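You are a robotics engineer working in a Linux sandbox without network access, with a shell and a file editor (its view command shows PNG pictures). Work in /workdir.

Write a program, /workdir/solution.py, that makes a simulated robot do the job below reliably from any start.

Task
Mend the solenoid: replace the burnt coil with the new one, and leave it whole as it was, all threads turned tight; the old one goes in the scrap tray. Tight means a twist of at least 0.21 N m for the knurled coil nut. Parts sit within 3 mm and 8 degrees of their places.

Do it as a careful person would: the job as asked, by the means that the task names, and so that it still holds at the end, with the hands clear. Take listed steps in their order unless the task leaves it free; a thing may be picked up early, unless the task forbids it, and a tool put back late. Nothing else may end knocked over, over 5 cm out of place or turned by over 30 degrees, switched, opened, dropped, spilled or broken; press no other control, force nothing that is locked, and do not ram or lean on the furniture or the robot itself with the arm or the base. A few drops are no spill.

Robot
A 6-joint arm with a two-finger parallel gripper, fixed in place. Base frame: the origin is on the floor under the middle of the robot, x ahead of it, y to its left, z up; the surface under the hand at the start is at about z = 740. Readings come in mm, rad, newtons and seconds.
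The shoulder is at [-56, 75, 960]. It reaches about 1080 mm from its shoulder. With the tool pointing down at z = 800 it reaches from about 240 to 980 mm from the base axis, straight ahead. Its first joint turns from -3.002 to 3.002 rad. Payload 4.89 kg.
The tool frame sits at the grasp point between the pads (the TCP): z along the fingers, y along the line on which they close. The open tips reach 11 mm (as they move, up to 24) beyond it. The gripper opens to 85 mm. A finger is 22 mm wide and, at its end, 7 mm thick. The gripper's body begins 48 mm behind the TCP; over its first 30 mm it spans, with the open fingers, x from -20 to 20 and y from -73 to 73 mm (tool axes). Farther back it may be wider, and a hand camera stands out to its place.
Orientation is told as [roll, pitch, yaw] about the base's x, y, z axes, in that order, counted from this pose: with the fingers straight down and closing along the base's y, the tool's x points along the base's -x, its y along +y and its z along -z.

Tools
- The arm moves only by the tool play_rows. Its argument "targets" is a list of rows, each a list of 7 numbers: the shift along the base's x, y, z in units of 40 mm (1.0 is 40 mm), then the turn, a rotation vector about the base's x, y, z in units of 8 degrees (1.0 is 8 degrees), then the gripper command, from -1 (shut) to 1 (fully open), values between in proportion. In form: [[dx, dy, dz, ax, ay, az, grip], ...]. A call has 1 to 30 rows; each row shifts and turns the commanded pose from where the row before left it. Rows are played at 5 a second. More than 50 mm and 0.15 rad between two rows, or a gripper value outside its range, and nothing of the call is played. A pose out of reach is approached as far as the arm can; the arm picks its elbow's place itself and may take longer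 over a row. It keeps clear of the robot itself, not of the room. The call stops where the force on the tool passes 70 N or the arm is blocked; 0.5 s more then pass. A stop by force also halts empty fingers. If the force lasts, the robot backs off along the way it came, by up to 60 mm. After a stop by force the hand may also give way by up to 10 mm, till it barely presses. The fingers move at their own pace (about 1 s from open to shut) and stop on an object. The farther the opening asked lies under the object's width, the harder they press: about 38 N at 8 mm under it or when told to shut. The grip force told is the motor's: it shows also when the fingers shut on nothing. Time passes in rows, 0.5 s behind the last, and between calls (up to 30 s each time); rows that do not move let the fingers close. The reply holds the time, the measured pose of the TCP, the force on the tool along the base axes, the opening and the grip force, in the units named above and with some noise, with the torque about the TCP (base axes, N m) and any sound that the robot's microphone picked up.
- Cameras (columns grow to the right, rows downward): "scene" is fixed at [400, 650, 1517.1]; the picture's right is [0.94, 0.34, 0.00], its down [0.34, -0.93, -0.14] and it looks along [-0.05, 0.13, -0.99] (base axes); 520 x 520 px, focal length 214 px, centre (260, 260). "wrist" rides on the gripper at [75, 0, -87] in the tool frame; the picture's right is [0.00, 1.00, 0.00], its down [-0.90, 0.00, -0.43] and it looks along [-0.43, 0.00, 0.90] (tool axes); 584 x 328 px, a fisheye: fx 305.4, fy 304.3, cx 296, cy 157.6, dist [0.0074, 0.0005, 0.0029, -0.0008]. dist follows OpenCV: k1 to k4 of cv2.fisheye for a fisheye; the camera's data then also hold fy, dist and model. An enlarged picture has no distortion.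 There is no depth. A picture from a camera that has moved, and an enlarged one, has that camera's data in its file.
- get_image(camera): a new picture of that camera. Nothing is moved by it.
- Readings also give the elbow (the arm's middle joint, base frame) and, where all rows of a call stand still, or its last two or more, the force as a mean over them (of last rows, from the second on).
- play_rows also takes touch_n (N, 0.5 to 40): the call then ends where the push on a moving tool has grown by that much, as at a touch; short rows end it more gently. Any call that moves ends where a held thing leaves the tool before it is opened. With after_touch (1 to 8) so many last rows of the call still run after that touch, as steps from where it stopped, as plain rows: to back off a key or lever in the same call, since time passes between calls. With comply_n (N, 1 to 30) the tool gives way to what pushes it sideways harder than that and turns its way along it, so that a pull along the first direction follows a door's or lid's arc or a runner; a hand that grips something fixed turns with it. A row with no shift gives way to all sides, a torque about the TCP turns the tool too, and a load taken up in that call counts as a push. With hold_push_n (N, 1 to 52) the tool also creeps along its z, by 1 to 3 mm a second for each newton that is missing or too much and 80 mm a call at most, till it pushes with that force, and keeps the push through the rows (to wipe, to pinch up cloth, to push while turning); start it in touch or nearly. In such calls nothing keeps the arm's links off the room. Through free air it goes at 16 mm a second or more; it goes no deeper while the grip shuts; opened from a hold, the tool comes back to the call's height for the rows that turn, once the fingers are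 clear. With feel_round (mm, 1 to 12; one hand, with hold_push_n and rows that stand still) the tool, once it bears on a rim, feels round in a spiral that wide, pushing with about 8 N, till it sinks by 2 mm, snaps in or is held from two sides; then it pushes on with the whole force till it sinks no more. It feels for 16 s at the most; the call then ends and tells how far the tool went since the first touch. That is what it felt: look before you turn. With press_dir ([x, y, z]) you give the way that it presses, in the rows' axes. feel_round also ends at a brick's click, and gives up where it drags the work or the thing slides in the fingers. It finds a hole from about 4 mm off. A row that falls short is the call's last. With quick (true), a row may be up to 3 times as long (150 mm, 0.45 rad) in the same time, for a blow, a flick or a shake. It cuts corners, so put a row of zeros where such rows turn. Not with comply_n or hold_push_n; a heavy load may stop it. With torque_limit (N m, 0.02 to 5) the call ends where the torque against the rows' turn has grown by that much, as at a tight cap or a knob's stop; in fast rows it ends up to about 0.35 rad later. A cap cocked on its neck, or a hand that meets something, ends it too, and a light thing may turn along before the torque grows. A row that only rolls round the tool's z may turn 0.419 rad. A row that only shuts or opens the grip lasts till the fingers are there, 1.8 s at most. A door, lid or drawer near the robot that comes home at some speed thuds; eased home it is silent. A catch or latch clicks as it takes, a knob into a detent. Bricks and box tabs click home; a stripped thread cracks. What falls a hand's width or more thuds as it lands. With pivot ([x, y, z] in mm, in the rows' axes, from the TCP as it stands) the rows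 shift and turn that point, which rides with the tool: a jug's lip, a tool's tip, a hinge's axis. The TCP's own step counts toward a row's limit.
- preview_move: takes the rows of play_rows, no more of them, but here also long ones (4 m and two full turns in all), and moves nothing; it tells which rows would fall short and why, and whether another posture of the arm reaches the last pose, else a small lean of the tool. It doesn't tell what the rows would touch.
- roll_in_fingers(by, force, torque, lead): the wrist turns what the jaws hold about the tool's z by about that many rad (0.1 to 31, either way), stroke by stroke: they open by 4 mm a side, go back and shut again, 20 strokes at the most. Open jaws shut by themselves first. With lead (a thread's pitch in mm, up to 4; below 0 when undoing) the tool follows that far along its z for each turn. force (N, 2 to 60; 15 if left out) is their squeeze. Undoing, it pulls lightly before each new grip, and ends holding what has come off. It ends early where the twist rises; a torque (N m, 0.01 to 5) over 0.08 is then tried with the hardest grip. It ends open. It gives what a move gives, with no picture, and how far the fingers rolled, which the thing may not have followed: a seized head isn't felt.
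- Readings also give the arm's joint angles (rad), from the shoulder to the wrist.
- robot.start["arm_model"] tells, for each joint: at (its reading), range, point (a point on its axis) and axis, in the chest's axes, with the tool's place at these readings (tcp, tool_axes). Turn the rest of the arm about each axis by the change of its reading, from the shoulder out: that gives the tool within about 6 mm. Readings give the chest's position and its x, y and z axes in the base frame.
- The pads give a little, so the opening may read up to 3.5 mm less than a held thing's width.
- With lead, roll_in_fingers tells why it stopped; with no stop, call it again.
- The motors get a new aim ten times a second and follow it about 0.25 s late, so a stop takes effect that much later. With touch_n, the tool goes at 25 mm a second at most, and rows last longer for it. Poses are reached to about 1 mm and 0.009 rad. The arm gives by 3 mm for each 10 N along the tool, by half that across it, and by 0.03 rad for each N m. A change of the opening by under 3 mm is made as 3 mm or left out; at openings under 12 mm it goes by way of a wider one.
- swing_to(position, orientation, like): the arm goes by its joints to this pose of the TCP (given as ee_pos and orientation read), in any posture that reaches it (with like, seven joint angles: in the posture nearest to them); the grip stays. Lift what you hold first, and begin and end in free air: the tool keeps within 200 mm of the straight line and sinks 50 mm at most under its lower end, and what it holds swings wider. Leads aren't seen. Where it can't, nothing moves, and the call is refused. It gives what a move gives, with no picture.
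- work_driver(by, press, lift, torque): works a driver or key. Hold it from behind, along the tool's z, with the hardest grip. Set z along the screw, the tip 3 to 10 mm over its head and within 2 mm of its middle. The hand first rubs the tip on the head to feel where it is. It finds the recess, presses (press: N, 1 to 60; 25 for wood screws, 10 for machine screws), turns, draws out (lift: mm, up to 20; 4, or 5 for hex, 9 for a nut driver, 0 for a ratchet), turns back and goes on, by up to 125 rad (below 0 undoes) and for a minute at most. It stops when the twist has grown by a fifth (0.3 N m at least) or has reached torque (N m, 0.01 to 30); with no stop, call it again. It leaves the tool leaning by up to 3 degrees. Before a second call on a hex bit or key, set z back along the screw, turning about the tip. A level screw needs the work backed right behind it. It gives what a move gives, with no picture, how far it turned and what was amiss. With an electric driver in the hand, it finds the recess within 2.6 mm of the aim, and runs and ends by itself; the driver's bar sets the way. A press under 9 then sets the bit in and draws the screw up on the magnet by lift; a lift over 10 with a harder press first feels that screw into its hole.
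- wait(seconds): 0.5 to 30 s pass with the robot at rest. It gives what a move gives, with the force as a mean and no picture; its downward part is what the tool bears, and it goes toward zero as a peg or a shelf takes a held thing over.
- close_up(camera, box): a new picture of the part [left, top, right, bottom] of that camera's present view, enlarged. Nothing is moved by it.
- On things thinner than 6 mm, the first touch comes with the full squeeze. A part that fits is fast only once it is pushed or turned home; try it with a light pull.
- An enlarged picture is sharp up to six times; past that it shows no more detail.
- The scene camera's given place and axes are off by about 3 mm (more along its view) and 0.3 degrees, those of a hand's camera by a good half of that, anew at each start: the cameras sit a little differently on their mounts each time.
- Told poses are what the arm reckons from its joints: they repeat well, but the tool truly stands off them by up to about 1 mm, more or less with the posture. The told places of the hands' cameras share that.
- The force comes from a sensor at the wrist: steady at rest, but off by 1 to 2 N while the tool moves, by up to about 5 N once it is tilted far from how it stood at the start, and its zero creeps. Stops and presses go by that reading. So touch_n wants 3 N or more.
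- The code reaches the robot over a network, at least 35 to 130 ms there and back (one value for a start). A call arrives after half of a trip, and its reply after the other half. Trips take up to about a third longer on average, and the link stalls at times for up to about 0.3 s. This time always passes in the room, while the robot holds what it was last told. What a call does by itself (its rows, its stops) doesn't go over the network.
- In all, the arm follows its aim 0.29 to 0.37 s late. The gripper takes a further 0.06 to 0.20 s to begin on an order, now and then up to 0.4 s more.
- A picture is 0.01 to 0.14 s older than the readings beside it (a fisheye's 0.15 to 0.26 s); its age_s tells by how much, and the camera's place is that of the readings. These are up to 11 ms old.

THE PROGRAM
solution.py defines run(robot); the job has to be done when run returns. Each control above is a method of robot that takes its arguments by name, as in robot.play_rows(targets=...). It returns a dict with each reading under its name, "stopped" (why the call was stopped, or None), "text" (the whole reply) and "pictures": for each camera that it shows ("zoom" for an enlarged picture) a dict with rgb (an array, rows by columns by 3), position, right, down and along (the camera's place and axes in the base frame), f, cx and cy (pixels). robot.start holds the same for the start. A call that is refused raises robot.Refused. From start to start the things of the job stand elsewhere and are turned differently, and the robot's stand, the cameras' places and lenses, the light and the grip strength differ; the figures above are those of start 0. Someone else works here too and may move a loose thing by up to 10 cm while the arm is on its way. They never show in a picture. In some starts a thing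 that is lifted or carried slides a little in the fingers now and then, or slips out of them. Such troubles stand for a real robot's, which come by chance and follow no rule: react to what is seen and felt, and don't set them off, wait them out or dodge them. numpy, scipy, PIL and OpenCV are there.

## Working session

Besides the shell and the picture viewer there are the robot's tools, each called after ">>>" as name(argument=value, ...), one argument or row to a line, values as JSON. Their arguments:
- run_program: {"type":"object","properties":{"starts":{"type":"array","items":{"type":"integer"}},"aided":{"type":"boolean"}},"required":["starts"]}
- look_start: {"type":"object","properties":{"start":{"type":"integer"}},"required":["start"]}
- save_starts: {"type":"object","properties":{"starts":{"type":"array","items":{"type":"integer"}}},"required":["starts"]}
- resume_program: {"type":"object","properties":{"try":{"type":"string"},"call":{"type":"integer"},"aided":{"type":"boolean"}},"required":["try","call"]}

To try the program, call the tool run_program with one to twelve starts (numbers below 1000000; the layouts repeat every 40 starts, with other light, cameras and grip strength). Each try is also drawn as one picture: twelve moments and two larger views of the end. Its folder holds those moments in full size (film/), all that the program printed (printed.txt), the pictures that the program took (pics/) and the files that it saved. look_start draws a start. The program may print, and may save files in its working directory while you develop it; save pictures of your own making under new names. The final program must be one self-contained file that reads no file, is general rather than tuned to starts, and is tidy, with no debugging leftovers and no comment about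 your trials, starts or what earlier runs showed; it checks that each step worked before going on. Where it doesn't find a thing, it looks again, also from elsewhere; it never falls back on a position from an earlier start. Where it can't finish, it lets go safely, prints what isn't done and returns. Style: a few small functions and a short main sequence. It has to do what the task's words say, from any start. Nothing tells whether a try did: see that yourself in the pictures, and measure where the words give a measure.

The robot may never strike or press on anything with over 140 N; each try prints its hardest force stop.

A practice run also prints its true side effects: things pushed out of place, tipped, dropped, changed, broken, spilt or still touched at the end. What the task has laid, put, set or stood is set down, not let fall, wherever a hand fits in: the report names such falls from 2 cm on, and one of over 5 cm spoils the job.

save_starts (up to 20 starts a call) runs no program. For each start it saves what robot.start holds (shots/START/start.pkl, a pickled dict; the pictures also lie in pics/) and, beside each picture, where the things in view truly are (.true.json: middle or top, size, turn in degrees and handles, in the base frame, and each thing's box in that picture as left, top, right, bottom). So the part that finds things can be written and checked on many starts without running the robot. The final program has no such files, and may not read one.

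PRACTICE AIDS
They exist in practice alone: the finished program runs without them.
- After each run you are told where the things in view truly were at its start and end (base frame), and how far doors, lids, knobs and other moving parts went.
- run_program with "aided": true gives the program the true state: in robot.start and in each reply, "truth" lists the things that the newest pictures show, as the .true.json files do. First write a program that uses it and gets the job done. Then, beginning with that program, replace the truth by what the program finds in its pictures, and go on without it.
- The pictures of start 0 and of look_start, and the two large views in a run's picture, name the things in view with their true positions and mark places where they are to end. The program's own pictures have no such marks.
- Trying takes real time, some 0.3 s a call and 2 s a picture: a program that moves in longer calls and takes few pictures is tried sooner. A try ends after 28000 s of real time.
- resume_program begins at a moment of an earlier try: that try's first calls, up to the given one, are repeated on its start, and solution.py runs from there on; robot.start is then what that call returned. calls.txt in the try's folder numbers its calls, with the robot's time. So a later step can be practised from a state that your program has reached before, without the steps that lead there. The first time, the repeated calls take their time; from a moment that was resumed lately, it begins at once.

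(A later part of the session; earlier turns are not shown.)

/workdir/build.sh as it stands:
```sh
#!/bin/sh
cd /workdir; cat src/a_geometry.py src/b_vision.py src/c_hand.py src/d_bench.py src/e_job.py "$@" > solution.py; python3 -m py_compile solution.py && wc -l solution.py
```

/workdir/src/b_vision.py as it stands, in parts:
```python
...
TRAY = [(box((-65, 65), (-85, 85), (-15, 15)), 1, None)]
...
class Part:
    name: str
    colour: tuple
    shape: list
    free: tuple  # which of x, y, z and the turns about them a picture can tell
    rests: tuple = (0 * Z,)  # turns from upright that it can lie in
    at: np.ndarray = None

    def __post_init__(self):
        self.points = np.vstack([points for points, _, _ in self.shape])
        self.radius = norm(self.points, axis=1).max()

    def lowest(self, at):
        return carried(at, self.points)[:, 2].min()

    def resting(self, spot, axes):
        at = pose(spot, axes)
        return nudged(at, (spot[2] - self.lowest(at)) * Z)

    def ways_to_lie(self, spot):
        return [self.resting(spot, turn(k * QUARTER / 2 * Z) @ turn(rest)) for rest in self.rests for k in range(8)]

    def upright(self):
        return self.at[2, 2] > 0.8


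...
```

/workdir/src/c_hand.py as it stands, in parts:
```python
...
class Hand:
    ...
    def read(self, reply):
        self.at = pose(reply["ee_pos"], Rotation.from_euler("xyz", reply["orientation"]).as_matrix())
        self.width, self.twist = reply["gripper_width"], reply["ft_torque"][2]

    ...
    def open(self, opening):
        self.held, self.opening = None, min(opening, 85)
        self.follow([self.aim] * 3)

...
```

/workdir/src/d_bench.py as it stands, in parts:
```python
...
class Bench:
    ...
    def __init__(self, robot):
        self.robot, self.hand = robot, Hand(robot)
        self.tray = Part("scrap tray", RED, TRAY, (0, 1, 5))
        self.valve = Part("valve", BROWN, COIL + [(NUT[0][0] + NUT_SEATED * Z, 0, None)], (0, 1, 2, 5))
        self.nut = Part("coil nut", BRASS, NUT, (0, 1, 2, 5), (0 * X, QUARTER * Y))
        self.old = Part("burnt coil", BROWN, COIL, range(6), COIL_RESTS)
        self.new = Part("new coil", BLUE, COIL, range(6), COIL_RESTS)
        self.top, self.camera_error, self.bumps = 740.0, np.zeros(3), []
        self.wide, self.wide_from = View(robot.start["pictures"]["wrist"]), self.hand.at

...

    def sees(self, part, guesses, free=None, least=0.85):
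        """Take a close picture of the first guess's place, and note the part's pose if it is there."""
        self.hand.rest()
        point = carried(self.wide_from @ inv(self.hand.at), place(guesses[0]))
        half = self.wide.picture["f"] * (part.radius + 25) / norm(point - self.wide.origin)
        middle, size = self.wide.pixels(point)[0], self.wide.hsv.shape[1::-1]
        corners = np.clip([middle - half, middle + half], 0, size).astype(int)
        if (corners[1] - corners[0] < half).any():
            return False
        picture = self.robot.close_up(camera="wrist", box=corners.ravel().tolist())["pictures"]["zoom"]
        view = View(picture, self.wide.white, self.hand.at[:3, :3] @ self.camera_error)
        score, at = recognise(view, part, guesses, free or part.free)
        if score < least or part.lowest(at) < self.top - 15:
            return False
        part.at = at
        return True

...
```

View /workdir/v/a.png

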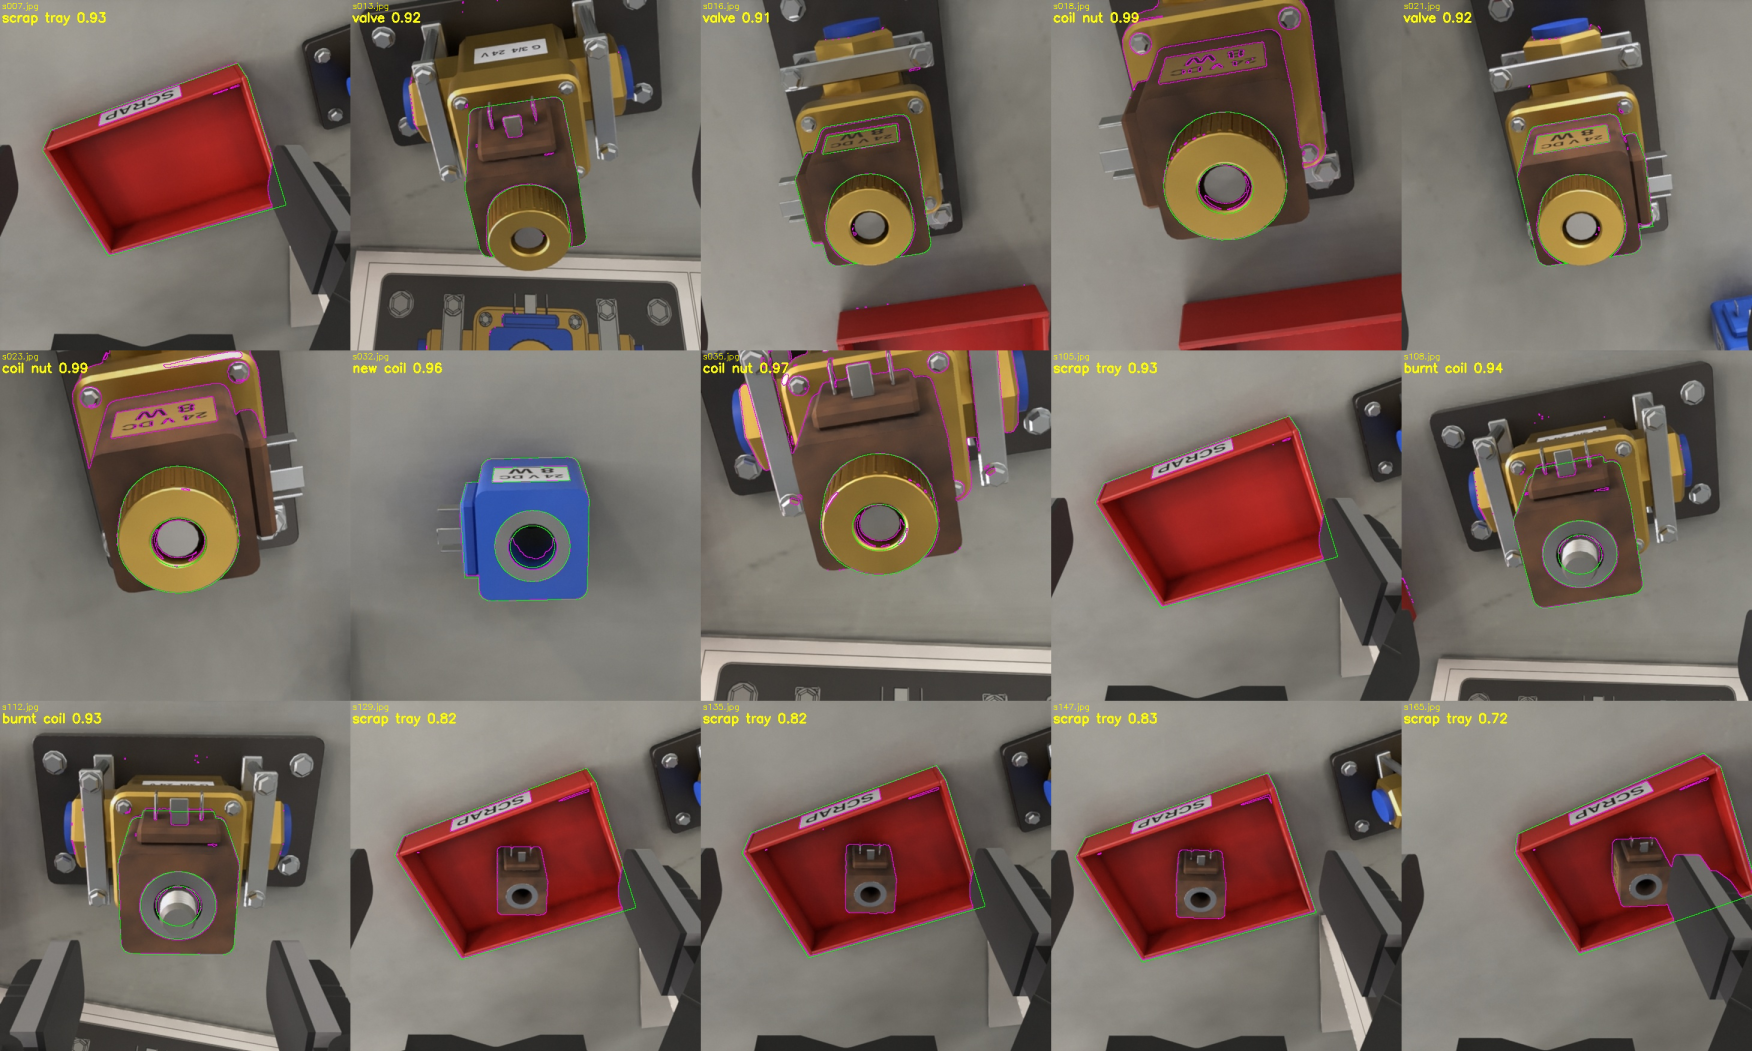

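```bash
cd /workdir; python3 - <<'E'
s=open('src/b_vision.py').read()
s=s.replace('''    at: np.ndarray = None
''','''    least: float = 0.85  # the fit that counts as seeing it
    at: np.ndarray = None
''')
open('src/b_vision.py','w').write(s)
s=open('src/d_bench.py').read()
s=s.replace('RED, TRAY, (0, 1, 5))','RED, TRAY, (0, 1, 5), least=0.7)')
s=s.replace('free=None, least=0.85)','free=None, least=None)').replace('if score < least or','if score < (least or part.least) or')
open('src/d_bench.py','w').write(s)
E
./build.sh src/z_dev.py; sed -n '/STEP take_off/,/STEP scrap/p' runs/013_start1/log.txt | cut -c1-210 | sed -n '1,22p;60,80p'
```

```text
675 solution.py
STEP take_off_nut
 #33 50.8 n=8 d=[176.0, -41.5, -15.0] r=[0.0, 0.0, -0.19]  -> [644.0, 642.4, 910.4] [-0.004, 0.0, 0.613] F[0.1, 0.2, 0.3] T-0.02 w85.1 g0.0 
 #34 51.9 n=2 d=[0.0, 0.0, 0.0] r=[-0.0, -0.0, 0.0]  -> [643.6, 642.8, 910.4] [-0.004, -0.002, 0.613] F[-0.06, -0.24, 0.36] T-0.02 w85.1 g0.1 
 #35 close_up {'camera': 'wrist', 'box': [215, 98, 378, 261]}
SEES coil nut 0.967 [644.2, 643.4, 860.9] yaw 45.1 z-axis [0.0, 0.0, 1.0] err [1.2, 0.4, 0.9] true yaw -45.0 tilt 0 cpu 0.0
 #36 53.9 n=3 d=[0.0, 0.0, 0.0] r=[-0.0, 0.0, 0.0]  -> [643.6, 642.8, 910.4] [-0.004, -0.002, 0.613] F[-0.01, -0.27, 0.35] T-0.02 w40.3 g0.1 
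 #37 58.4 n=19 d=[0.3, 0.5, -3.4] r=[0.0, 0.0, -2.5]  -> [643.7, 642.8, 906.2] [0.005, -0.002, -1.888] F[-0.3, -0.2, 0.1] T-0.02 w40.3 g0.0 
 #38 60.3 n=6 d=[0.1, 0.2, -25.9] r=[0.0, 0.0, 0.0] {'touch_n': 6} -> [643.9, 643.2, 880.6] [0.004, -0.002, -1.885] F[-0.6, -0.4, 0.2] T-0.02 w40.3 g0.0 
 #39 61.2 n=1 d=[0.1, 0.1, 0.1] r=[0.0, 0.0, -0.0]  -> [644.0, 643.2, 880.8] [0.005, 0.0, -1.885] F[-0.4, -0.1, 0.5] T-0.01 w40.3 g0.1 
 #40 63.1 n=3 d=[0.0, 0.0, 0.0] r=[0.0, -0.0, -0.0]  -> [643.1, 643.6, 880.8] [0.004, -0.002, -1.885] F[-2.13, 0.18, 0.51] T-0.05 w28.2 g39.8 
 #41 69.8 n=30 d=[0.3, -0.0, 1.1] r=[-0.0, 0.0, 3.95]  -> [643.2, 643.5, 881.8] [0.0, 0.003, 2.059] F[-4.7, -1.1, 2.1] T-0.02 w28.2 g39.2 
 #42 72.1 n=8 d=[0.3, -0.0, 0.4] r=[0.0, 0.0, 1.05]  -> [643.2, 643.5, 882.1] [-0.002, 0.0, 3.11] F[-3.9, -0.4, 1.9] T-0.02 w28.2 g39.7 
 #43 73.8 n=5 d=[0.0, 0.0, 8.0] r=[-0.0, -0.0, 0.0] {'touch_n': 8} -> [643.3, 643.5, 882.1] [0.0, -0.003, 3.11] F[-0.7, -0.2, -0.2] T-0.01 w28.2 g39.7 {'stopped in row 5': 'the force on the tool changed by as m
 #44 75.5 n=3 d=[0.0, 0.0, 0.0] r=[-0.0, 0.0, -0.0]  -> [644.5, 643.2, 882.1] [0.0, -0.002, 3.11] F[-0.37, -0.27, 0.12] T-0.03 w40.0 g0.0 
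 #45 82.2 n=30 d=[0.4, 0.0, 0.1] r=[-0.0, -0.0, -3.95]  -> [644.6, 642.9, 882.2] [0.002, 0.009, -0.834] F[0.0, -0.6, 0.1] T0.0 w40.0 g0.0 
 #46 84.5 n=8 d=[-0.1, 0.2, 0.0] r=[-0.0, -0.0, -1.05]  -> [644.6, 643.0, 882.2] [-0.005, 0.004, -1.887] F[-0.2, -0.4, 0.4] T-0.03 w40.0 g0.0 
 #47 86.2 n=3 d=[0.0, 0.0, 0.0] r=[0.0, 0.0, -0.0]  -> [643.6, 643.5, 882.4] [-0.007, 0.003, -1.885] F[-2.26, 0.05, 0.64] T0.01 w28.2 g39.5 
 #48 92.8 n=30 d=[0.1, 0.0, 1.1] r=[0.0, -0.01, 3.95]  -> [643.4, 643.6, 883.4] [0.002, 0.003, 2.058] F[-4.5, -0.2, 2.4] T-0.03 w28.2 g39.9 
 #49 95.1 n=8 d=[0.2, -0.0, 0.3] r=[0.0, -0.0, 1.05]  -> [643.4, 643.6, 883.7] [-0.002, 0.002, 3.112] F[-3.7, -0.2, 2.2] T-0.04 w28.2 g39.8 
 #50 96.9 n=5 d=[0.0, 0.0, 8.0] r=[-0.0, 0.0, 0.0] {'touch_n': 8} -> [643.4, 643.6, 883.7] [-0.002, 0.0, 3.112] F[-0.4, -0.2, -0.6] T0.01 w28.2 g39.8 {'stopped in row 5': 'the force on the tool changed by as mu
 #51 98.6 n=3 d=[0.0, 0.0, 0.0] r=[0.0, -0.0, 0.0]  -> [644.5, 643.2, 883.8] [-0.002, 0.0, 3.112] F[-0.17, -0.53, -0.16] T-0.01 w39.7 g0.0 
 #52 105.3 n=30 d=[0.3, -0.0, -0.0] r=[-0.0, 0.0, -3.95]  -> [644.9, 643.1, 884.2] [0.0, -0.003, -0.836] F[-0.3, -0.5, 0.4] T0.0 w39.7 g0.1 
 #90 231.7 n=30 d=[0.1, -0.1, 0.2] r=[0.0, -0.0, 3.95]  -> [643.7, 643.1, 891.9] [0.002, 0.004, 2.058] F[-3.5, -0.2, 2.0] T-0.04 w28.2 g39.8 
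 #91 234.0 n=8 d=[0.2, 0.1, -0.2] r=[0.0, 0.0, 1.05]  -> [643.9, 643.3, 891.9] [0.0, 0.0, 3.114] F[-4.0, -0.6, 2.2] T-0.02 w28.2 g39.9 
 #92 235.7 n=5 d=[0.0, 0.0, 8.0] r=[0.0, 0.0, 0.0] {'touch_n': 8} -> [644.9, 643.5, 898.7] [0.0, 0.002, 3.114] F[-0.1, -0.8, -0.5] T-0.02 w28.2 g39.7 
 #94 236.9 n=2 d=[0.0, 0.0, 11.0] r=[-0.0, -0.0, 0.0] {'touch_n': 25} -> [644.9, 643.2, 909.8] [0.0, 0.0, 3.114] F[-0.2, -0.4, -0.7] T0.0 w28.2 g39.6 
 #95 239.0 n=7 d=[-70.9, -70.8, -79.9] r=[0.0, 0.0, -0.0]  -> [574.2, 572.8, 829.6] [-0.002, 0.002, 3.114] F[-0.6, -0.4, -0.1] T-0.01 w28.2 g39.7 
 #97 243.6 n=19 d=[-0.2, -0.1, 0.1] r=[0.0, 0.0, -2.5]  -> [573.8, 572.9, 830.1] [-0.003, 0.002, 0.613] F[0.1, -0.7, -0.3] T-0.01 w28.2 g39.6 
 #98 244.4 n=1 d=[-0.1, -0.1, 0.0] r=[0.0, 0.0, -0.0]  -> [573.8, 572.9, 830.0] [-0.004, 0.002, 0.614] F[0.3, -0.6, -0.4] T-0.01 w28.2 g40.1 
 #99 247.4 n=11 d=[-0.1, -0.1, -50.9] r=[0.0, 0.0, -0.0] {'touch_n': 7} -> [574.0, 573.0, 779.7] [0.003, -0.003, 0.614] F[-0.3, -0.7, -0.1] T-0.02 w28.2 g39.9 
 #100 250.1 n=16 d=[-0.1, -0.1, -25.2] r=[-0.0, 0.0, -0.0] {'touch_n': 4} -> [574.0, 572.7, 767.5] [0.003, -0.003, 0.616] F[-0.2, -0.4, 0.1] T0.0 w28.2 g39.5 {'stopped in row 11': 'the force on the tool changed
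 #101 251.8 n=3 d=[0.0, 0.0, 0.0] r=[0.0, 0.0, -0.0]  -> [573.9, 572.7, 767.5] [0.003, -0.003, 0.616] F[-0.17, -0.52, 0.34] T0.0 w40.0 g0.0 
STEP scrap_old_coil
```

>>> run_program(
  starts=[1,5],
  aided=true,
)

```text
start 1: the program ran to its end; ended at 556 s after 240 calls; force stops 0; side effects: none; picture: runs/014_start1/film.png
truly, at the start (base frame, mm): new coil middle [478.0, 689.0, 762.0], turned 47.0 degrees; burnt coil middle [638.0, 638.0, 832.0], turned -45.0 degrees; scrap tray top [806.0, 509.0, 744.0], turned -45.0 degrees
truly, at the end (base frame, mm): new coil middle [638.0, 638.0, 832.0], turned -45.0 degrees; knurled coil nut middle [643.0, 643.0, 860.0], turned -28.0 degrees; burnt coil middle [799.0, 507.0, 766.0], turned -67.0 degrees; scrap tray top [806.0, 509.0, 744.0], turned -45.0 degrees; scrap tray middle [806.0, 509.0, 755.0], turned -45.0 degrees
The solenoid is mended.
calls 240 time 555.6

start 5: the program ran to its end; ended at 1341 s after 723 calls; force stops 0; side effects: none; picture: runs/014_start5/film.png
truly, at the start (base frame, mm): new coil middle [593.0, 760.0, 762.0], turned -171.0 degrees; burnt coil middle [638.0, 638.0, 832.0], turned -45.0 degrees; scrap tray top [806.0, 509.0, 744.0], turned -45.0 degrees
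truly, at the end (base frame, mm): new coil middle [655.0, 843.0, 762.0], turned 105.0 degrees; knurled coil nut middle [571.0, 573.0, 746.0], turned -59.0 degrees; burnt coil middle [800.0, 505.0, 766.0], turned -69.0 degrees; scrap tray top [806.0, 509.0, 744.0], turned -45.0 degrees
fit_new_coil: the new coil slipped out of the fingers
fit_new_coil: the new coil is not to be seen
fit_new_coil: the new coil is not to be seen
fit_new_coil: the new coil is not to be seen
fit_new_coil: the new coil is not to be seen
fit_new_coil: the new coil is not to be seen
fit_new_coil: the new coil is not to be seen
fit_new_coil: the new coil is not to be seen
fit_new_coil: the new coil is not to be seen
fit_new_coil: the new coil is not to be seen
Not done: fit_new_coil, put_on_nut
calls 723 time 1340.7
```

```bash
cd /workdir; sed -n '/STEP fit_new/,$p' runs/014_start5/log.txt | cut -c1-230 | head -32; sed -n '/STEP fit_new/,$p' runs/014_start1/log.txt | grep -v "n=30\|n=3 \|n=8 \|n=6 " | cut -c1-220 | head -70
```

```text
STEP fit_new_coil
 #133 295.7 n=12 d=[-187.6, 209.1, 0.2] r=[-0.0, -0.0, 0.34]  -> [514.4, 651.4, 924.9] [0.0, -0.005, 0.712] F[0.0, 1.6, 0.4] T0.0 w85.1 g0.1 
 #134 296.8 n=2 d=[0.0, 0.0, 0.0] r=[-0.0, 0.0, 0.0]  -> [514.8, 651.1, 925.2] [0.001, -0.005, 0.71] F[-0.04, 1.56, 0.18] T0.0 w85.1 g0.0 
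 #135 close_up {'camera': 'wrist', 'box': [260, 169, 377, 287]}
SEES new coil 0.953 [594.3, 752.4, 761.3] yaw -81.7 z-axis [0.0, 0.0, 1.0] err [0.2, -0.2, -0.7] true yaw -171.0 tilt 0 cpu 1.4
 #136 preview would fall short: row 8 (row 8: joint 3 at its end (1 is at the shoulder); short by 11.0 mm and 0.14 rad; no clear posture reaches the last pose from 
 #138 302.3 n=16 d=[79.7, 101.1, -106.4] r=[0.08, 0.02, -2.14]  -> [595.2, 752.0, 818.5] [0.037, 0.037, -1.423] F[-0.2, 2.5, -0.1] T-0.01 w52.4 g0.0 
 #139 303.4 n=2 d=[0.0, 0.0, 0.0] r=[-0.0, 0.0, 0.0]  -> [595.1, 751.8, 817.9] [0.037, 0.037, -1.423] F[0.25, 2.39, -0.11] T0.0 w52.4 g0.0 
 #140 close_up {'camera': 'wrist', 'box': [173, 56, 405, 289]}
SEES new coil 0.947 [593.7, 751.5, 761.7] yaw -81.6 z-axis [0.01, 0.01, 1.0] err [-0.4, -1.1, -0.4] true yaw -171.0 tilt 0 cpu 0.1
 #141 preview would fall short: row 6, 8 (row 6: joint 3 at its end (1 is at the shoulder); short by 4.0 mm and 0.017 rad; no clear posture reaches the last pose fr
 #143 304.6 n=1 d=[-1.0, -0.6, 0.3] r=[-0.0, -0.0, -0.0]  -> [594.2, 751.8, 818.0] [0.037, 0.037, -1.423] F[0.2, 2.3, 0.2] T-0.01 w52.4 g0.1 
 #144 306.8 n=8 d=[-0.2, -0.1, -38.8] r=[-0.0, -0.0, -0.0] {'touch_n': 6} -> [594.0, 751.5, 778.8] [0.037, 0.037, -1.423] F[-0.4, 2.0, 0.0] T-0.01 w52.4 g0.1 
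 #145 308.7 n=3 d=[0.0, 0.0, 0.0] r=[-0.0, -0.0, 0.0]  -> [594.0, 751.5, 779.4] [0.035, 0.036, -1.422] F[0.05, 1.83, 0.23] T0.0 w40.1 g35.5 
 #146 311.6 n=6 d=[0.0, 0.0, 55.8] r=[-0.0, -0.0, 0.0] {'touch_n': 25} -> [594.0, 751.4, 834.5] [0.035, 0.036, -1.422] F[0.0, 1.4, -1.7] T-0.01 w39.1 g33.3 
 #147 313.6 n=17 d=[48.7, -108.5, 88.2] r=[-0.01, 0.05, 2.21]  -> [614.9, 705.5, 905.7] [0.019, 0.024, -0.483] F[-0.4, 2.0, 0.4] T0.0 w14.1 g1.0 {'stopped in row 8': 'the held thing left the tool; the commanded pose is now the mea
 #148 318.2  {'seconds': 4} -> [614.7, 705.5, 905.6] [0.018, 0.023, -0.485] F[-0.38, 1.68, 0.54] T0.0 w0.0 g26.9 
PRINT fit_new_coil: the new coil slipped out of the fingers
 #149 320.1 n=3 d=[0.0, 0.0, 0.0] r=[-0.0, -0.0, -0.0]  -> [614.7, 705.5, 905.6] [0.018, 0.023, -0.485] F[-0.36, 1.65, 0.5] T0.0 w26.0 g0.1 
 #150 322.5 n=9 d=[-69.3, -80.0, 19.5] r=[-0.02, -0.03, 1.15]  -> [545.3, 625.1, 925.9] [0.004, -0.002, 0.663] F[1.5, 1.8, -0.8] T0.0 w85.1 g0.0 
 #151 323.6 n=2 d=[0.0, 0.0, 0.0] r=[0.0, 0.0, 0.0]  -> [545.4, 625.2, 925.7] [0.003, 0.0, 0.662] F[1.36, 1.65, -0.97] T-0.01 w85.1 g0.0 
 #152 close_up {'camera': 'wrist', 'box': [253, 150, 376, 273]}
SEES new coil 0.073 [660.3, 749.4, 725.8] yaw 41.9 z-axis [-0.49, -0.5, 0.71] err [1.4, -97.2, -41.5] true yaw 105.0 tilt 180 cpu 1.5
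 #153 327.2 n=6 d=[0.1, 0.2, 134.7] r=[-0.0, -0.0, 0.0]  -> [545.1, 625.4, 1061.0] [-0.005, 0.0, 0.661] F[0.3, 1.2, -0.5] T-0.01 w85.1 g0.0 
 #154 328.3 n=2 d=[0.0, 0.0, 0.0] r=[0.0, -0.0, -0.0]  -> [545.1, 625.5, 1060.9] [-0.003, 0.0, 0.661] F[0.25, 1.17, -0.44] T0.0 w85.1 g0.0 
 #155 get_image {'camera': 'wrist'}
 #156 330.3 n=6 d=[88.8, -90.0, -0.4] r=[0.0, 0.0, -0.15]  -> [633.9, 535.2, 1060.5] [0.002, 0.002, 0.515] F[-0.6, 1.9, -0.3] T0.0 w85.1 g0.0 
 #157 331.3 n=2 d=[0.0, 0.0, 0.0] r=[-0.0, -0.0, 0.0]  -> [633.7, 535.5, 1060.5] [0.0, 0.002, 0.515] F[-0.73, 2.24, -0.21] T-0.01 w85.1 g0.2 
 #158 get_image {'camera': 'wrist'}
 #159 336.5 n=22 d=[192.5, -459.1, -135.2] r=[-0.0, -0.0, -0.61]  -> [828.1, 75.1, 926.5] [-0.004, 0.004, -0.096] F[0.0, 2.3, 0.0] T-0.01 w85.1 g0.0 
 #160 337.6 n=2 d=[0.0, 0.0, 0.0] r=[0.0, 0.0, -0.0]  -> [827.9, 75.5, 926.5] [-0.006, 0.002, -0.096] F[0.34, 1.96, -0.14] T-0.01 w85.1 g0.1 
 #161 close_up {'camera': 'wrist', 'box': [271, 201, 379, 309]}
STEP fit_new_coil
 #133 304.0 n=15 d=[-234.8, 243.2, 0.2] r=[0.0, -0.0, 0.41]  -> [466.1, 686.3, 925.9] [0.0, 0.005, 0.794] F[-0.6, -1.0, -0.2] T0.0 w85.1 g0.1 
 #134 305.1 n=2 d=[0.0, 0.0, 0.0] r=[-0.0, 0.0, -0.0]  -> [466.3, 686.2, 925.9] [0.002, 0.003, 0.794] F[-0.27, -0.96, -0.25] T0.0 w85.1 g0.1 
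 #135 close_up {'camera': 'wrist', 'box': [225, 50, 369, 193]}
SEES new coil 0.958 [472.5, 694.6, 763.0] yaw 137.4 z-axis [-0.0, -0.0, 1.0] err [0.0, 0.5, 1.0] true yaw 47.0 tilt 0 cpu 1.3
 #137 309.8 n=12 d=[6.0, 8.3, -106.7] r=[0.0, -0.0, 1.6]  -> [472.5, 694.2, 818.8] [0.005, -0.004, 2.398] F[-0.1, -0.4, 0.4] T0.0 w52.5 g0.1 
 #138 310.9 n=2 d=[0.0, 0.0, 0.0] r=[-0.0, -0.0, -0.0]  -> [472.5, 694.3, 819.0] [0.003, -0.003, 2.394] F[-0.35, -0.43, 0.53] T-0.01 w52.5 g0.0 
 #139 close_up {'camera': 'wrist', 'box': [178, 50, 413, 285]}
SEES new coil 0.963 [472.4, 694.6, 761.8] yaw 137.6 z-axis [-0.0, 0.01, 1.0] err [-0.1, 0.6, -0.2] true yaw 47.0 tilt 0 cpu 0.1
 #141 312.1 n=1 d=[-0.1, 0.2, 0.1] r=[0.0, -0.0, 0.0]  -> [472.5, 694.3, 819.0] [0.0, 0.005, 2.403] F[0.0, -0.7, 0.3] T0.0 w52.5 g0.1 
 #145 322.3 n=12 d=[171.8, -51.2, 88.0] r=[0.01, -0.01, -1.61]  -> [643.9, 642.7, 923.1] [-0.007, -0.012, 0.792] F[0.4, -0.8, -2.1] T0.0 w40.0 g39.2 
 #146 323.4 n=2 d=[0.0, 0.0, 0.0] r=[0.0, 0.0, -0.0]  -> [643.6, 642.8, 923.6] [-0.009, -0.012, 0.792] F[-0.01, -0.24, -2.08] T0.0 w40.0 g39.6 
 #147 close_up {'camera': 'wrist', 'box': [149, 62, 442, 328]}
SEES new coil 0.939 [645.6, 643.5, 904.9] yaw 45.9 z-axis [-0.02, -0.01, 1.0] err [1.4, 0.1, -0.2] true yaw -45.0 tilt 1 cpu 0.1
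 #148 324.5 n=1 d=[-1.6, -0.1, 0.0] r=[-0.01, 0.02, -0.01]  -> [641.9, 643.4, 924.2] [-0.005, 0.012, 0.775] F[-0.1, -0.6, -1.9] T-0.02 w40.0 g39.6 
 #149 328.0 n=14 d=[0.1, -0.1, -66.1] r=[0.0, -0.0, 0.0] {'touch_n': 13} -> [643.0, 643.0, 857.8] [-0.003, 0.004, 0.783] F[1.2, 1.3, -0.8] T0.01 w40.0 g39.4 
 #150 330.6 n=9 d=[-0.2, -0.0, -14.0] r=[-0.0, 0.0, -0.0] {'touch_n': 10} -> [642.5, 643.4, 850.1] [-0.004, 0.0, 0.784] F[0.3, -0.7, 1.0] T-0.01 w40.0 g39.6 {'stopped in row 9': 'the force on the tool changed by as much 
 #153 336.1 n=2 d=[1.9, 1.0, 3.6] r=[0.01, -0.0, -0.17]  -> [644.1, 643.9, 910.6] [0.004, 0.003, 0.614] F[-0.3, -0.8, 0.2] T-0.02 w85.1 g0.1 
 #154 337.3 n=2 d=[0.0, 0.0, 0.0] r=[-0.0, -0.0, 0.0]  -> [644.2, 644.2, 910.8] [0.002, 0.003, 0.614] F[-0.26, -0.67, -0.21] T-0.03 w85.1 g0.0 
 #155 close_up {'camera': 'wrist', 'box': [190, 45, 399, 255]}
SEES new coil 0.957 [644.1, 644.0, 831.2] yaw 45.3 z-axis [-0.01, -0.01, 1.0] err [0.8, 0.6, -0.9] true yaw -45.0 tilt 0 cpu 1.3
STEP put_on_nut
 #156 339.7 n=1 d=[-0.1, -0.6, -0.1] r=[-0.0, -0.0, -0.0]  -> [643.9, 643.2, 910.7] [0.002, 0.003, 0.616] F[-0.2, -0.6, -0.1] T-0.02 w85.1 g0.1 
 #157 340.8 n=2 d=[0.0, 0.0, 0.0] r=[0.0, -0.0, 0.0]  -> [643.9, 643.2, 910.8] [0.002, 0.003, 0.616] F[-0.12, -0.59, -0.01] T-0.02 w85.1 g0.1 
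 #158 close_up {'camera': 'wrist', 'box': [215, 98, 377, 260]}
SEES coil nut 0.095 [644.1, 643.4, 847.6] yaw 45.2 z-axis [0.0, 0.0, 1.0] err [69.1, 70.4, 101.6] true yaw -58.0 tilt 0 cpu 0.0
 #159 342.6 n=5 d=[-70.0, -70.8, 14.9] r=[0.0, -0.0, -0.0]  -> [573.9, 571.7, 925.8] [-0.004, -0.004, 0.607] F[-0.1, -0.2, -0.2] T-0.01 w85.1 g0.1 
 #160 343.7 n=2 d=[0.0, 0.0, 0.0] r=[0.0, -0.0, 0.0]  -> [573.9, 571.8, 925.5] [-0.004, -0.002, 0.607] F[-0.02, -0.2, -0.23] T-0.02 w85.1 g0.1 
 #161 close_up {'camera': 'wrist', 'box': [252, 60, 342, 149]}
SEES coil nut 0.979 [576.0, 573.7, 744.3] yaw -3.3 z-axis [0.0, 0.0, 1.0] err [1.0, 0.7, -1.7] true yaw -58.0 tilt 0 cpu 0.5
 #163 345.9 n=4 d=[2.0, 1.6, -93.4] r=[0.0, 0.0, 0.18]  -> [575.6, 574.4, 831.8] [-0.003, 0.005, 0.787] F[-0.2, -0.5, -0.1] T0.0 w40.3 g0.1 
 #164 347.0 n=2 d=[0.0, 0.0, 0.0] r=[0.0, 0.0, 0.0]  -> [575.5, 574.4, 832.1] [-0.004, 0.004, 0.785] F[-0.16, -0.44, 0.15] T0.0 w40.3 g0.0 
 #165 close_up {'camera': 'wrist', 'box': [230, 80, 360, 209]}
SEES coil nut 0.981 [575.5, 573.4, 745.7] yaw -1.4 z-axis [0.0, 0.0, 1.0] err [0.5, 0.4, -0.3] true yaw -58.0 tilt 0 cpu 0.0
 #167 348.1 n=1 d=[-0.3, -0.7, -1.1] r=[0.0, -0.0, 0.0]  -> [575.3, 573.2, 831.3] [0.002, -0.003, 0.786] F[-0.3, -0.4, 0.5] T0.0 w40.3 g0.0 
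 #168 351.6 n=14 d=[0.1, 0.1, -65.4] r=[-0.0, 0.0, 0.0] {'touch_n': 6} -> [575.5, 573.5, 764.7] [0.002, -0.003, 0.786] F[-0.3, -0.8, 0.6] T-0.01 w40.3 g0.1 
 #170 356.8 n=7 d=[0.0, 0.0, 67.9] r=[0.0, 0.0, -0.0] {'touch_n': 25} -> [575.6, 573.0, 832.9] [0.002, -0.003, 0.786] F[-0.4, -0.4, -0.9] T-0.03 w28.2 g39.5 
 #171 358.9 n=7 d=[68.6, 70.2, 76.1] r=[0.0, -0.0, -0.0]  -> [644.3, 642.8, 908.8] [0.002, -0.002, 0.786] F[-0.5, -0.7, -0.7] T-0.01 w28.2 g39.8 
 #172 359.9 n=2 d=[0.0, 0.0, 0.0] r=[-0.0, 0.0, -0.0]  -> [644.3, 642.7, 909.0] [0.002, -0.003, 0.786] F[-0.36, -0.86, -0.38] T-0.01 w28.2 g40.4 
 #173 close_up {'camera': 'wrist', 'box': [201, 113, 391, 302]}
SEES coil nut 0.960 [645.0, 642.8, 889.3] yaw 32.2 z-axis [0.0, 0.0, 1.0] err [1.0, 0.8, -1.7] true yaw -58.0 tilt 0 cpu 0.0
 #174 361.2 n=2 d=[-0.8, 0.0, 0.0] r=[0.0, -0.0, 0.23]  -> [643.4, 643.1, 908.7] [0.002, -0.004, 1.014] F[-0.4, -0.7, -0.3] T-0.02 w28.2 g40.1 
 #176 364.5 n=9 d=[-0.0, 0.0, -14.1] r=[0.0, -0.0, 0.0] {'touch_n': 4} -> [643.4, 643.5, 889.5] [0.002, -0.003, 1.012] F[-0.7, -1.0, 0.3] T0.01 w28.2 g40.0 {'stopped in row 7': 'the force on the tool changed by as much a
 #178 367.6 n=2 d=[0.0, 0.0, 17.6] r=[0.0, -0.0, 0.0] {'touch_n': 25} -> [643.2, 643.5, 907.5] [0.002, -0.003, 1.012] F[0.0, -0.7, -0.2] T-0.03 w85.1 g0.1 
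 #180 370.0 n=2 d=[0.0, 0.0, 0.0] r=[-0.0, -0.0, -0.0]  -> [644.2, 643.0, 910.4] [0.002, -0.001, 0.616] F[-0.26, -0.41, -0.45] T-0.02 w85.1 g0.0 
 #181 close_up {'camera': 'wrist', 'box': [215, 98, 378, 260]}
SEES coil nut 0.930 [644.1, 643.4, 872.0] yaw 45.2 z-axis [0.0, 0.0, 1.0] err [1.1, 0.4, 1.0] true yaw -45.0 tilt 0 cpu 0.0
 #183 376.5 n=19 d=[-0.1, 0.3, -3.3] r=[-0.0, -0.0, 2.5]  -> [644.2, 642.9, 906.5] [-0.002, -0.002, 3.114] F[-0.1, -0.6, 0.0] T-0.01 w40.0 g0.2 
 #185 378.7 n=1 d=[-0.1, 0.1, 0.0] r=[-0.0, -0.0, 0.0]  -> [644.6, 643.0, 892.2] [-0.002, -0.002, 3.112] F[-0.3, -0.5, 0.4] T-0.01 w40.0 g0.0 
 #188 389.6 n=5 d=[1.3, -0.6, 0.3] r=[-0.0, -0.0, -0.67] {'torque_limit': 0.13} -> [643.4, 644.5, 889.9] [-0.003, 0.005, -1.592] F[-6.6, 1.9, 0.1] T0.04 w28.2 g40.1 
 #191 399.9 n=5 d=[-1.7, 0.3, -2.1] r=[0.0, -0.0, 0.67]  -> [643.4, 643.3, 889.8] [0.0, -0.005, 3.114] F[0.0, -0.5, 0.0] T-0.01 w40.3 g0.0 
 #194 414.2 n=5 d=[0.2, -0.1, -0.0] r=[-0.0, -0.0, -0.67] {'torque_limit': 0.13} -> [643.4, 643.7, 888.9] [0.0, 0.002, -1.587] F[-4.2, -1.5, -2.3] T0.04 w28.2 g39.9 
 #197 425.5 n=5 d=[0.1, 0.1, -0.1] r=[-0.0, -0.0, 0.67]  -> [644.3, 643.1, 889.9] [0.002, 0.002, 3.114] F[0.0, -0.4, 0.1] T-0.03 w40.3 g0.1 
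 #200 435.9 n=5 d=[0.3, -0.2, -0.4] r=[-0.0, -0.0, -0.67] {'torque_limit': 0.13} -> [643.4, 644.1, 888.5] [-0.002, 0.0, -1.588] F[-1.8, 1.3, 3.7] T0.02 w28.2 g40.1 
 #203 446.5 n=5 d=[-0.2, 0.5, 1.9] r=[-0.0, -0.0, 0.67]  -> [644.5, 643.7, 888.5] [0.002, 0.002, 3.115] F[-0.4, -0.6, -0.1] T-0.01 w39.7 g0.1 
 #206 456.8 n=5 d=[1.3, -0.9, -1.0] r=[-0.0, -0.0, -0.67] {'torque_limit': 0.13} -> [643.5, 644.6, 887.1] [-0.004, 0.0, -1.592] F[-4.1, 1.6, 0.2] T0.02 w28.2 g40.2 
 #209 467.0 n=5 d=[-1.4, 0.3, -1.1] r=[-0.0, -0.0, 0.67]  -> [644.2, 643.4, 886.1] [0.0, -0.003, 3.112] F[-0.3, -0.5, 0.0] T0.01 w39.7 g0.1 
 #212 477.3 n=5 d=[1.4, -0.6, 0.1] r=[-0.0, -0.0, -0.67] {'torque_limit': 0.13} -> [643.4, 644.3, 884.8] [0.0, 0.003, -1.588] F[-4.0, 2.8, 0.3] T0.03 w28.2 g39.8 
 #215 487.8 n=5 d=[-1.4, 0.8, -1.5] r=[-0.0, -0.0, 0.67]  -> [644.2, 643.8, 884.4] [0.003, -0.004, 3.114] F[-0.3, -0.5, -0.1] T-0.01 w39.7 g0.1 
 #218 497.9 n=5 d=[1.3, -0.7, 0.2] r=[-0.0, -0.0, -0.67] {'torque_limit': 0.13} -> [643.3, 644.3, 883.3] [-0.003, 0.002, -1.585] F[-4.9, 1.7, 0.0] T0.02 w28.2 g39.6 
 #221 508.9 n=5 d=[-1.4, 0.7, -2.0] r=[-0.0, -0.0, 0.67]  -> [643.9, 643.5, 883.7] [0.002, 0.0, 3.114] F[0.1, -0.3, 0.0] T-0.01 w39.7 g0.1 
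 #224 519.3 n=5 d=[0.4, -0.1, -0.0] r=[-0.0, -0.0, -0.67] {'torque_limit': 0.13} -> [643.2, 644.1, 881.8] [0.0, -0.004, -1.59] F[-4.2, -1.1, 0.0] T0.01 w28.2 g39.6 
 #227 529.8 n=5 d=[-0.1, -0.1, -0.2] r=[-0.0, -0.0, 0.67]  -> [644.7, 643.5, 883.5] [-0.001, -0.004, 3.117] F[-0.2, -0.5, -0.1] T-0.02 w39.7 g0.0 
 #230 540.2 n=5 d=[1.7, -0.9, -1.2] r=[-0.0, -0.0, -0.67] {'torque_limit': 0.13} -> [643.3, 644.3, 882.0] [-0.004, 0.0, -1.365] F[0.1, -1.1, -0.5] T-0.32 w27.5 g39.5 {'stopped in row 5': 'the torque grew by the amount as
 #231 541.3 n=2 d=[0.0, 0.0, 0.0] r=[0.0, 0.0, -0.02]  -> [643.2, 644.3, 882.0] [-0.004, 0.0, -1.362] F[-0.5, -1.1, 0.3] T0.01 w27.5 g39.5 
 #232 542.4 n=2 d=[0.0, 0.0, 0.0] r=[0.0, -0.0, -0.02]  -> [643.2, 644.4, 882.0] [-0.003, 0.002, -1.37] F[-0.7, -1.0, -0.2] T0.29 w27.5 g40.3 
 #233 543.5 n=2 d=[0.0, 0.0, 0.0] r=[0.0, -0.0, -0.01]  -> [643.2, 644.4, 882.0] [-0.004, 0.002, -1.388] F[-0.4, -0.4, -0.1] T0.27 w27.5 g39.2 
 #234 544.5 n=2 d=[0.0, 0.0, 0.0] r=[0.0, 0.0, -0.01]  -> [643.2, 644.4, 882.0] [-0.001, 0.002, -1.403] F[-0.3, -0.5, 0.3] T0.34 w27.5 g39.7 
 #237 551.6 n=15 d=[0.9, -0.8, 3.4] r=[0.0, -0.0, 2.02]  -> [644.9, 643.4, 909.8] [0.0, 0.002, 0.607] F[0.0, -0.9, -0.2] T-0.04 w85.1 g0.0 
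 #238 552.8 n=2 d=[0.0, 0.0, 0.0] r=[0.0, -0.0, 0.0]  -> [644.9, 643.4, 909.9] [0.0, 0.002, 0.607] F[-0.02, -0.68, -0.27] T-0.04 w85.1 g0.1 
```

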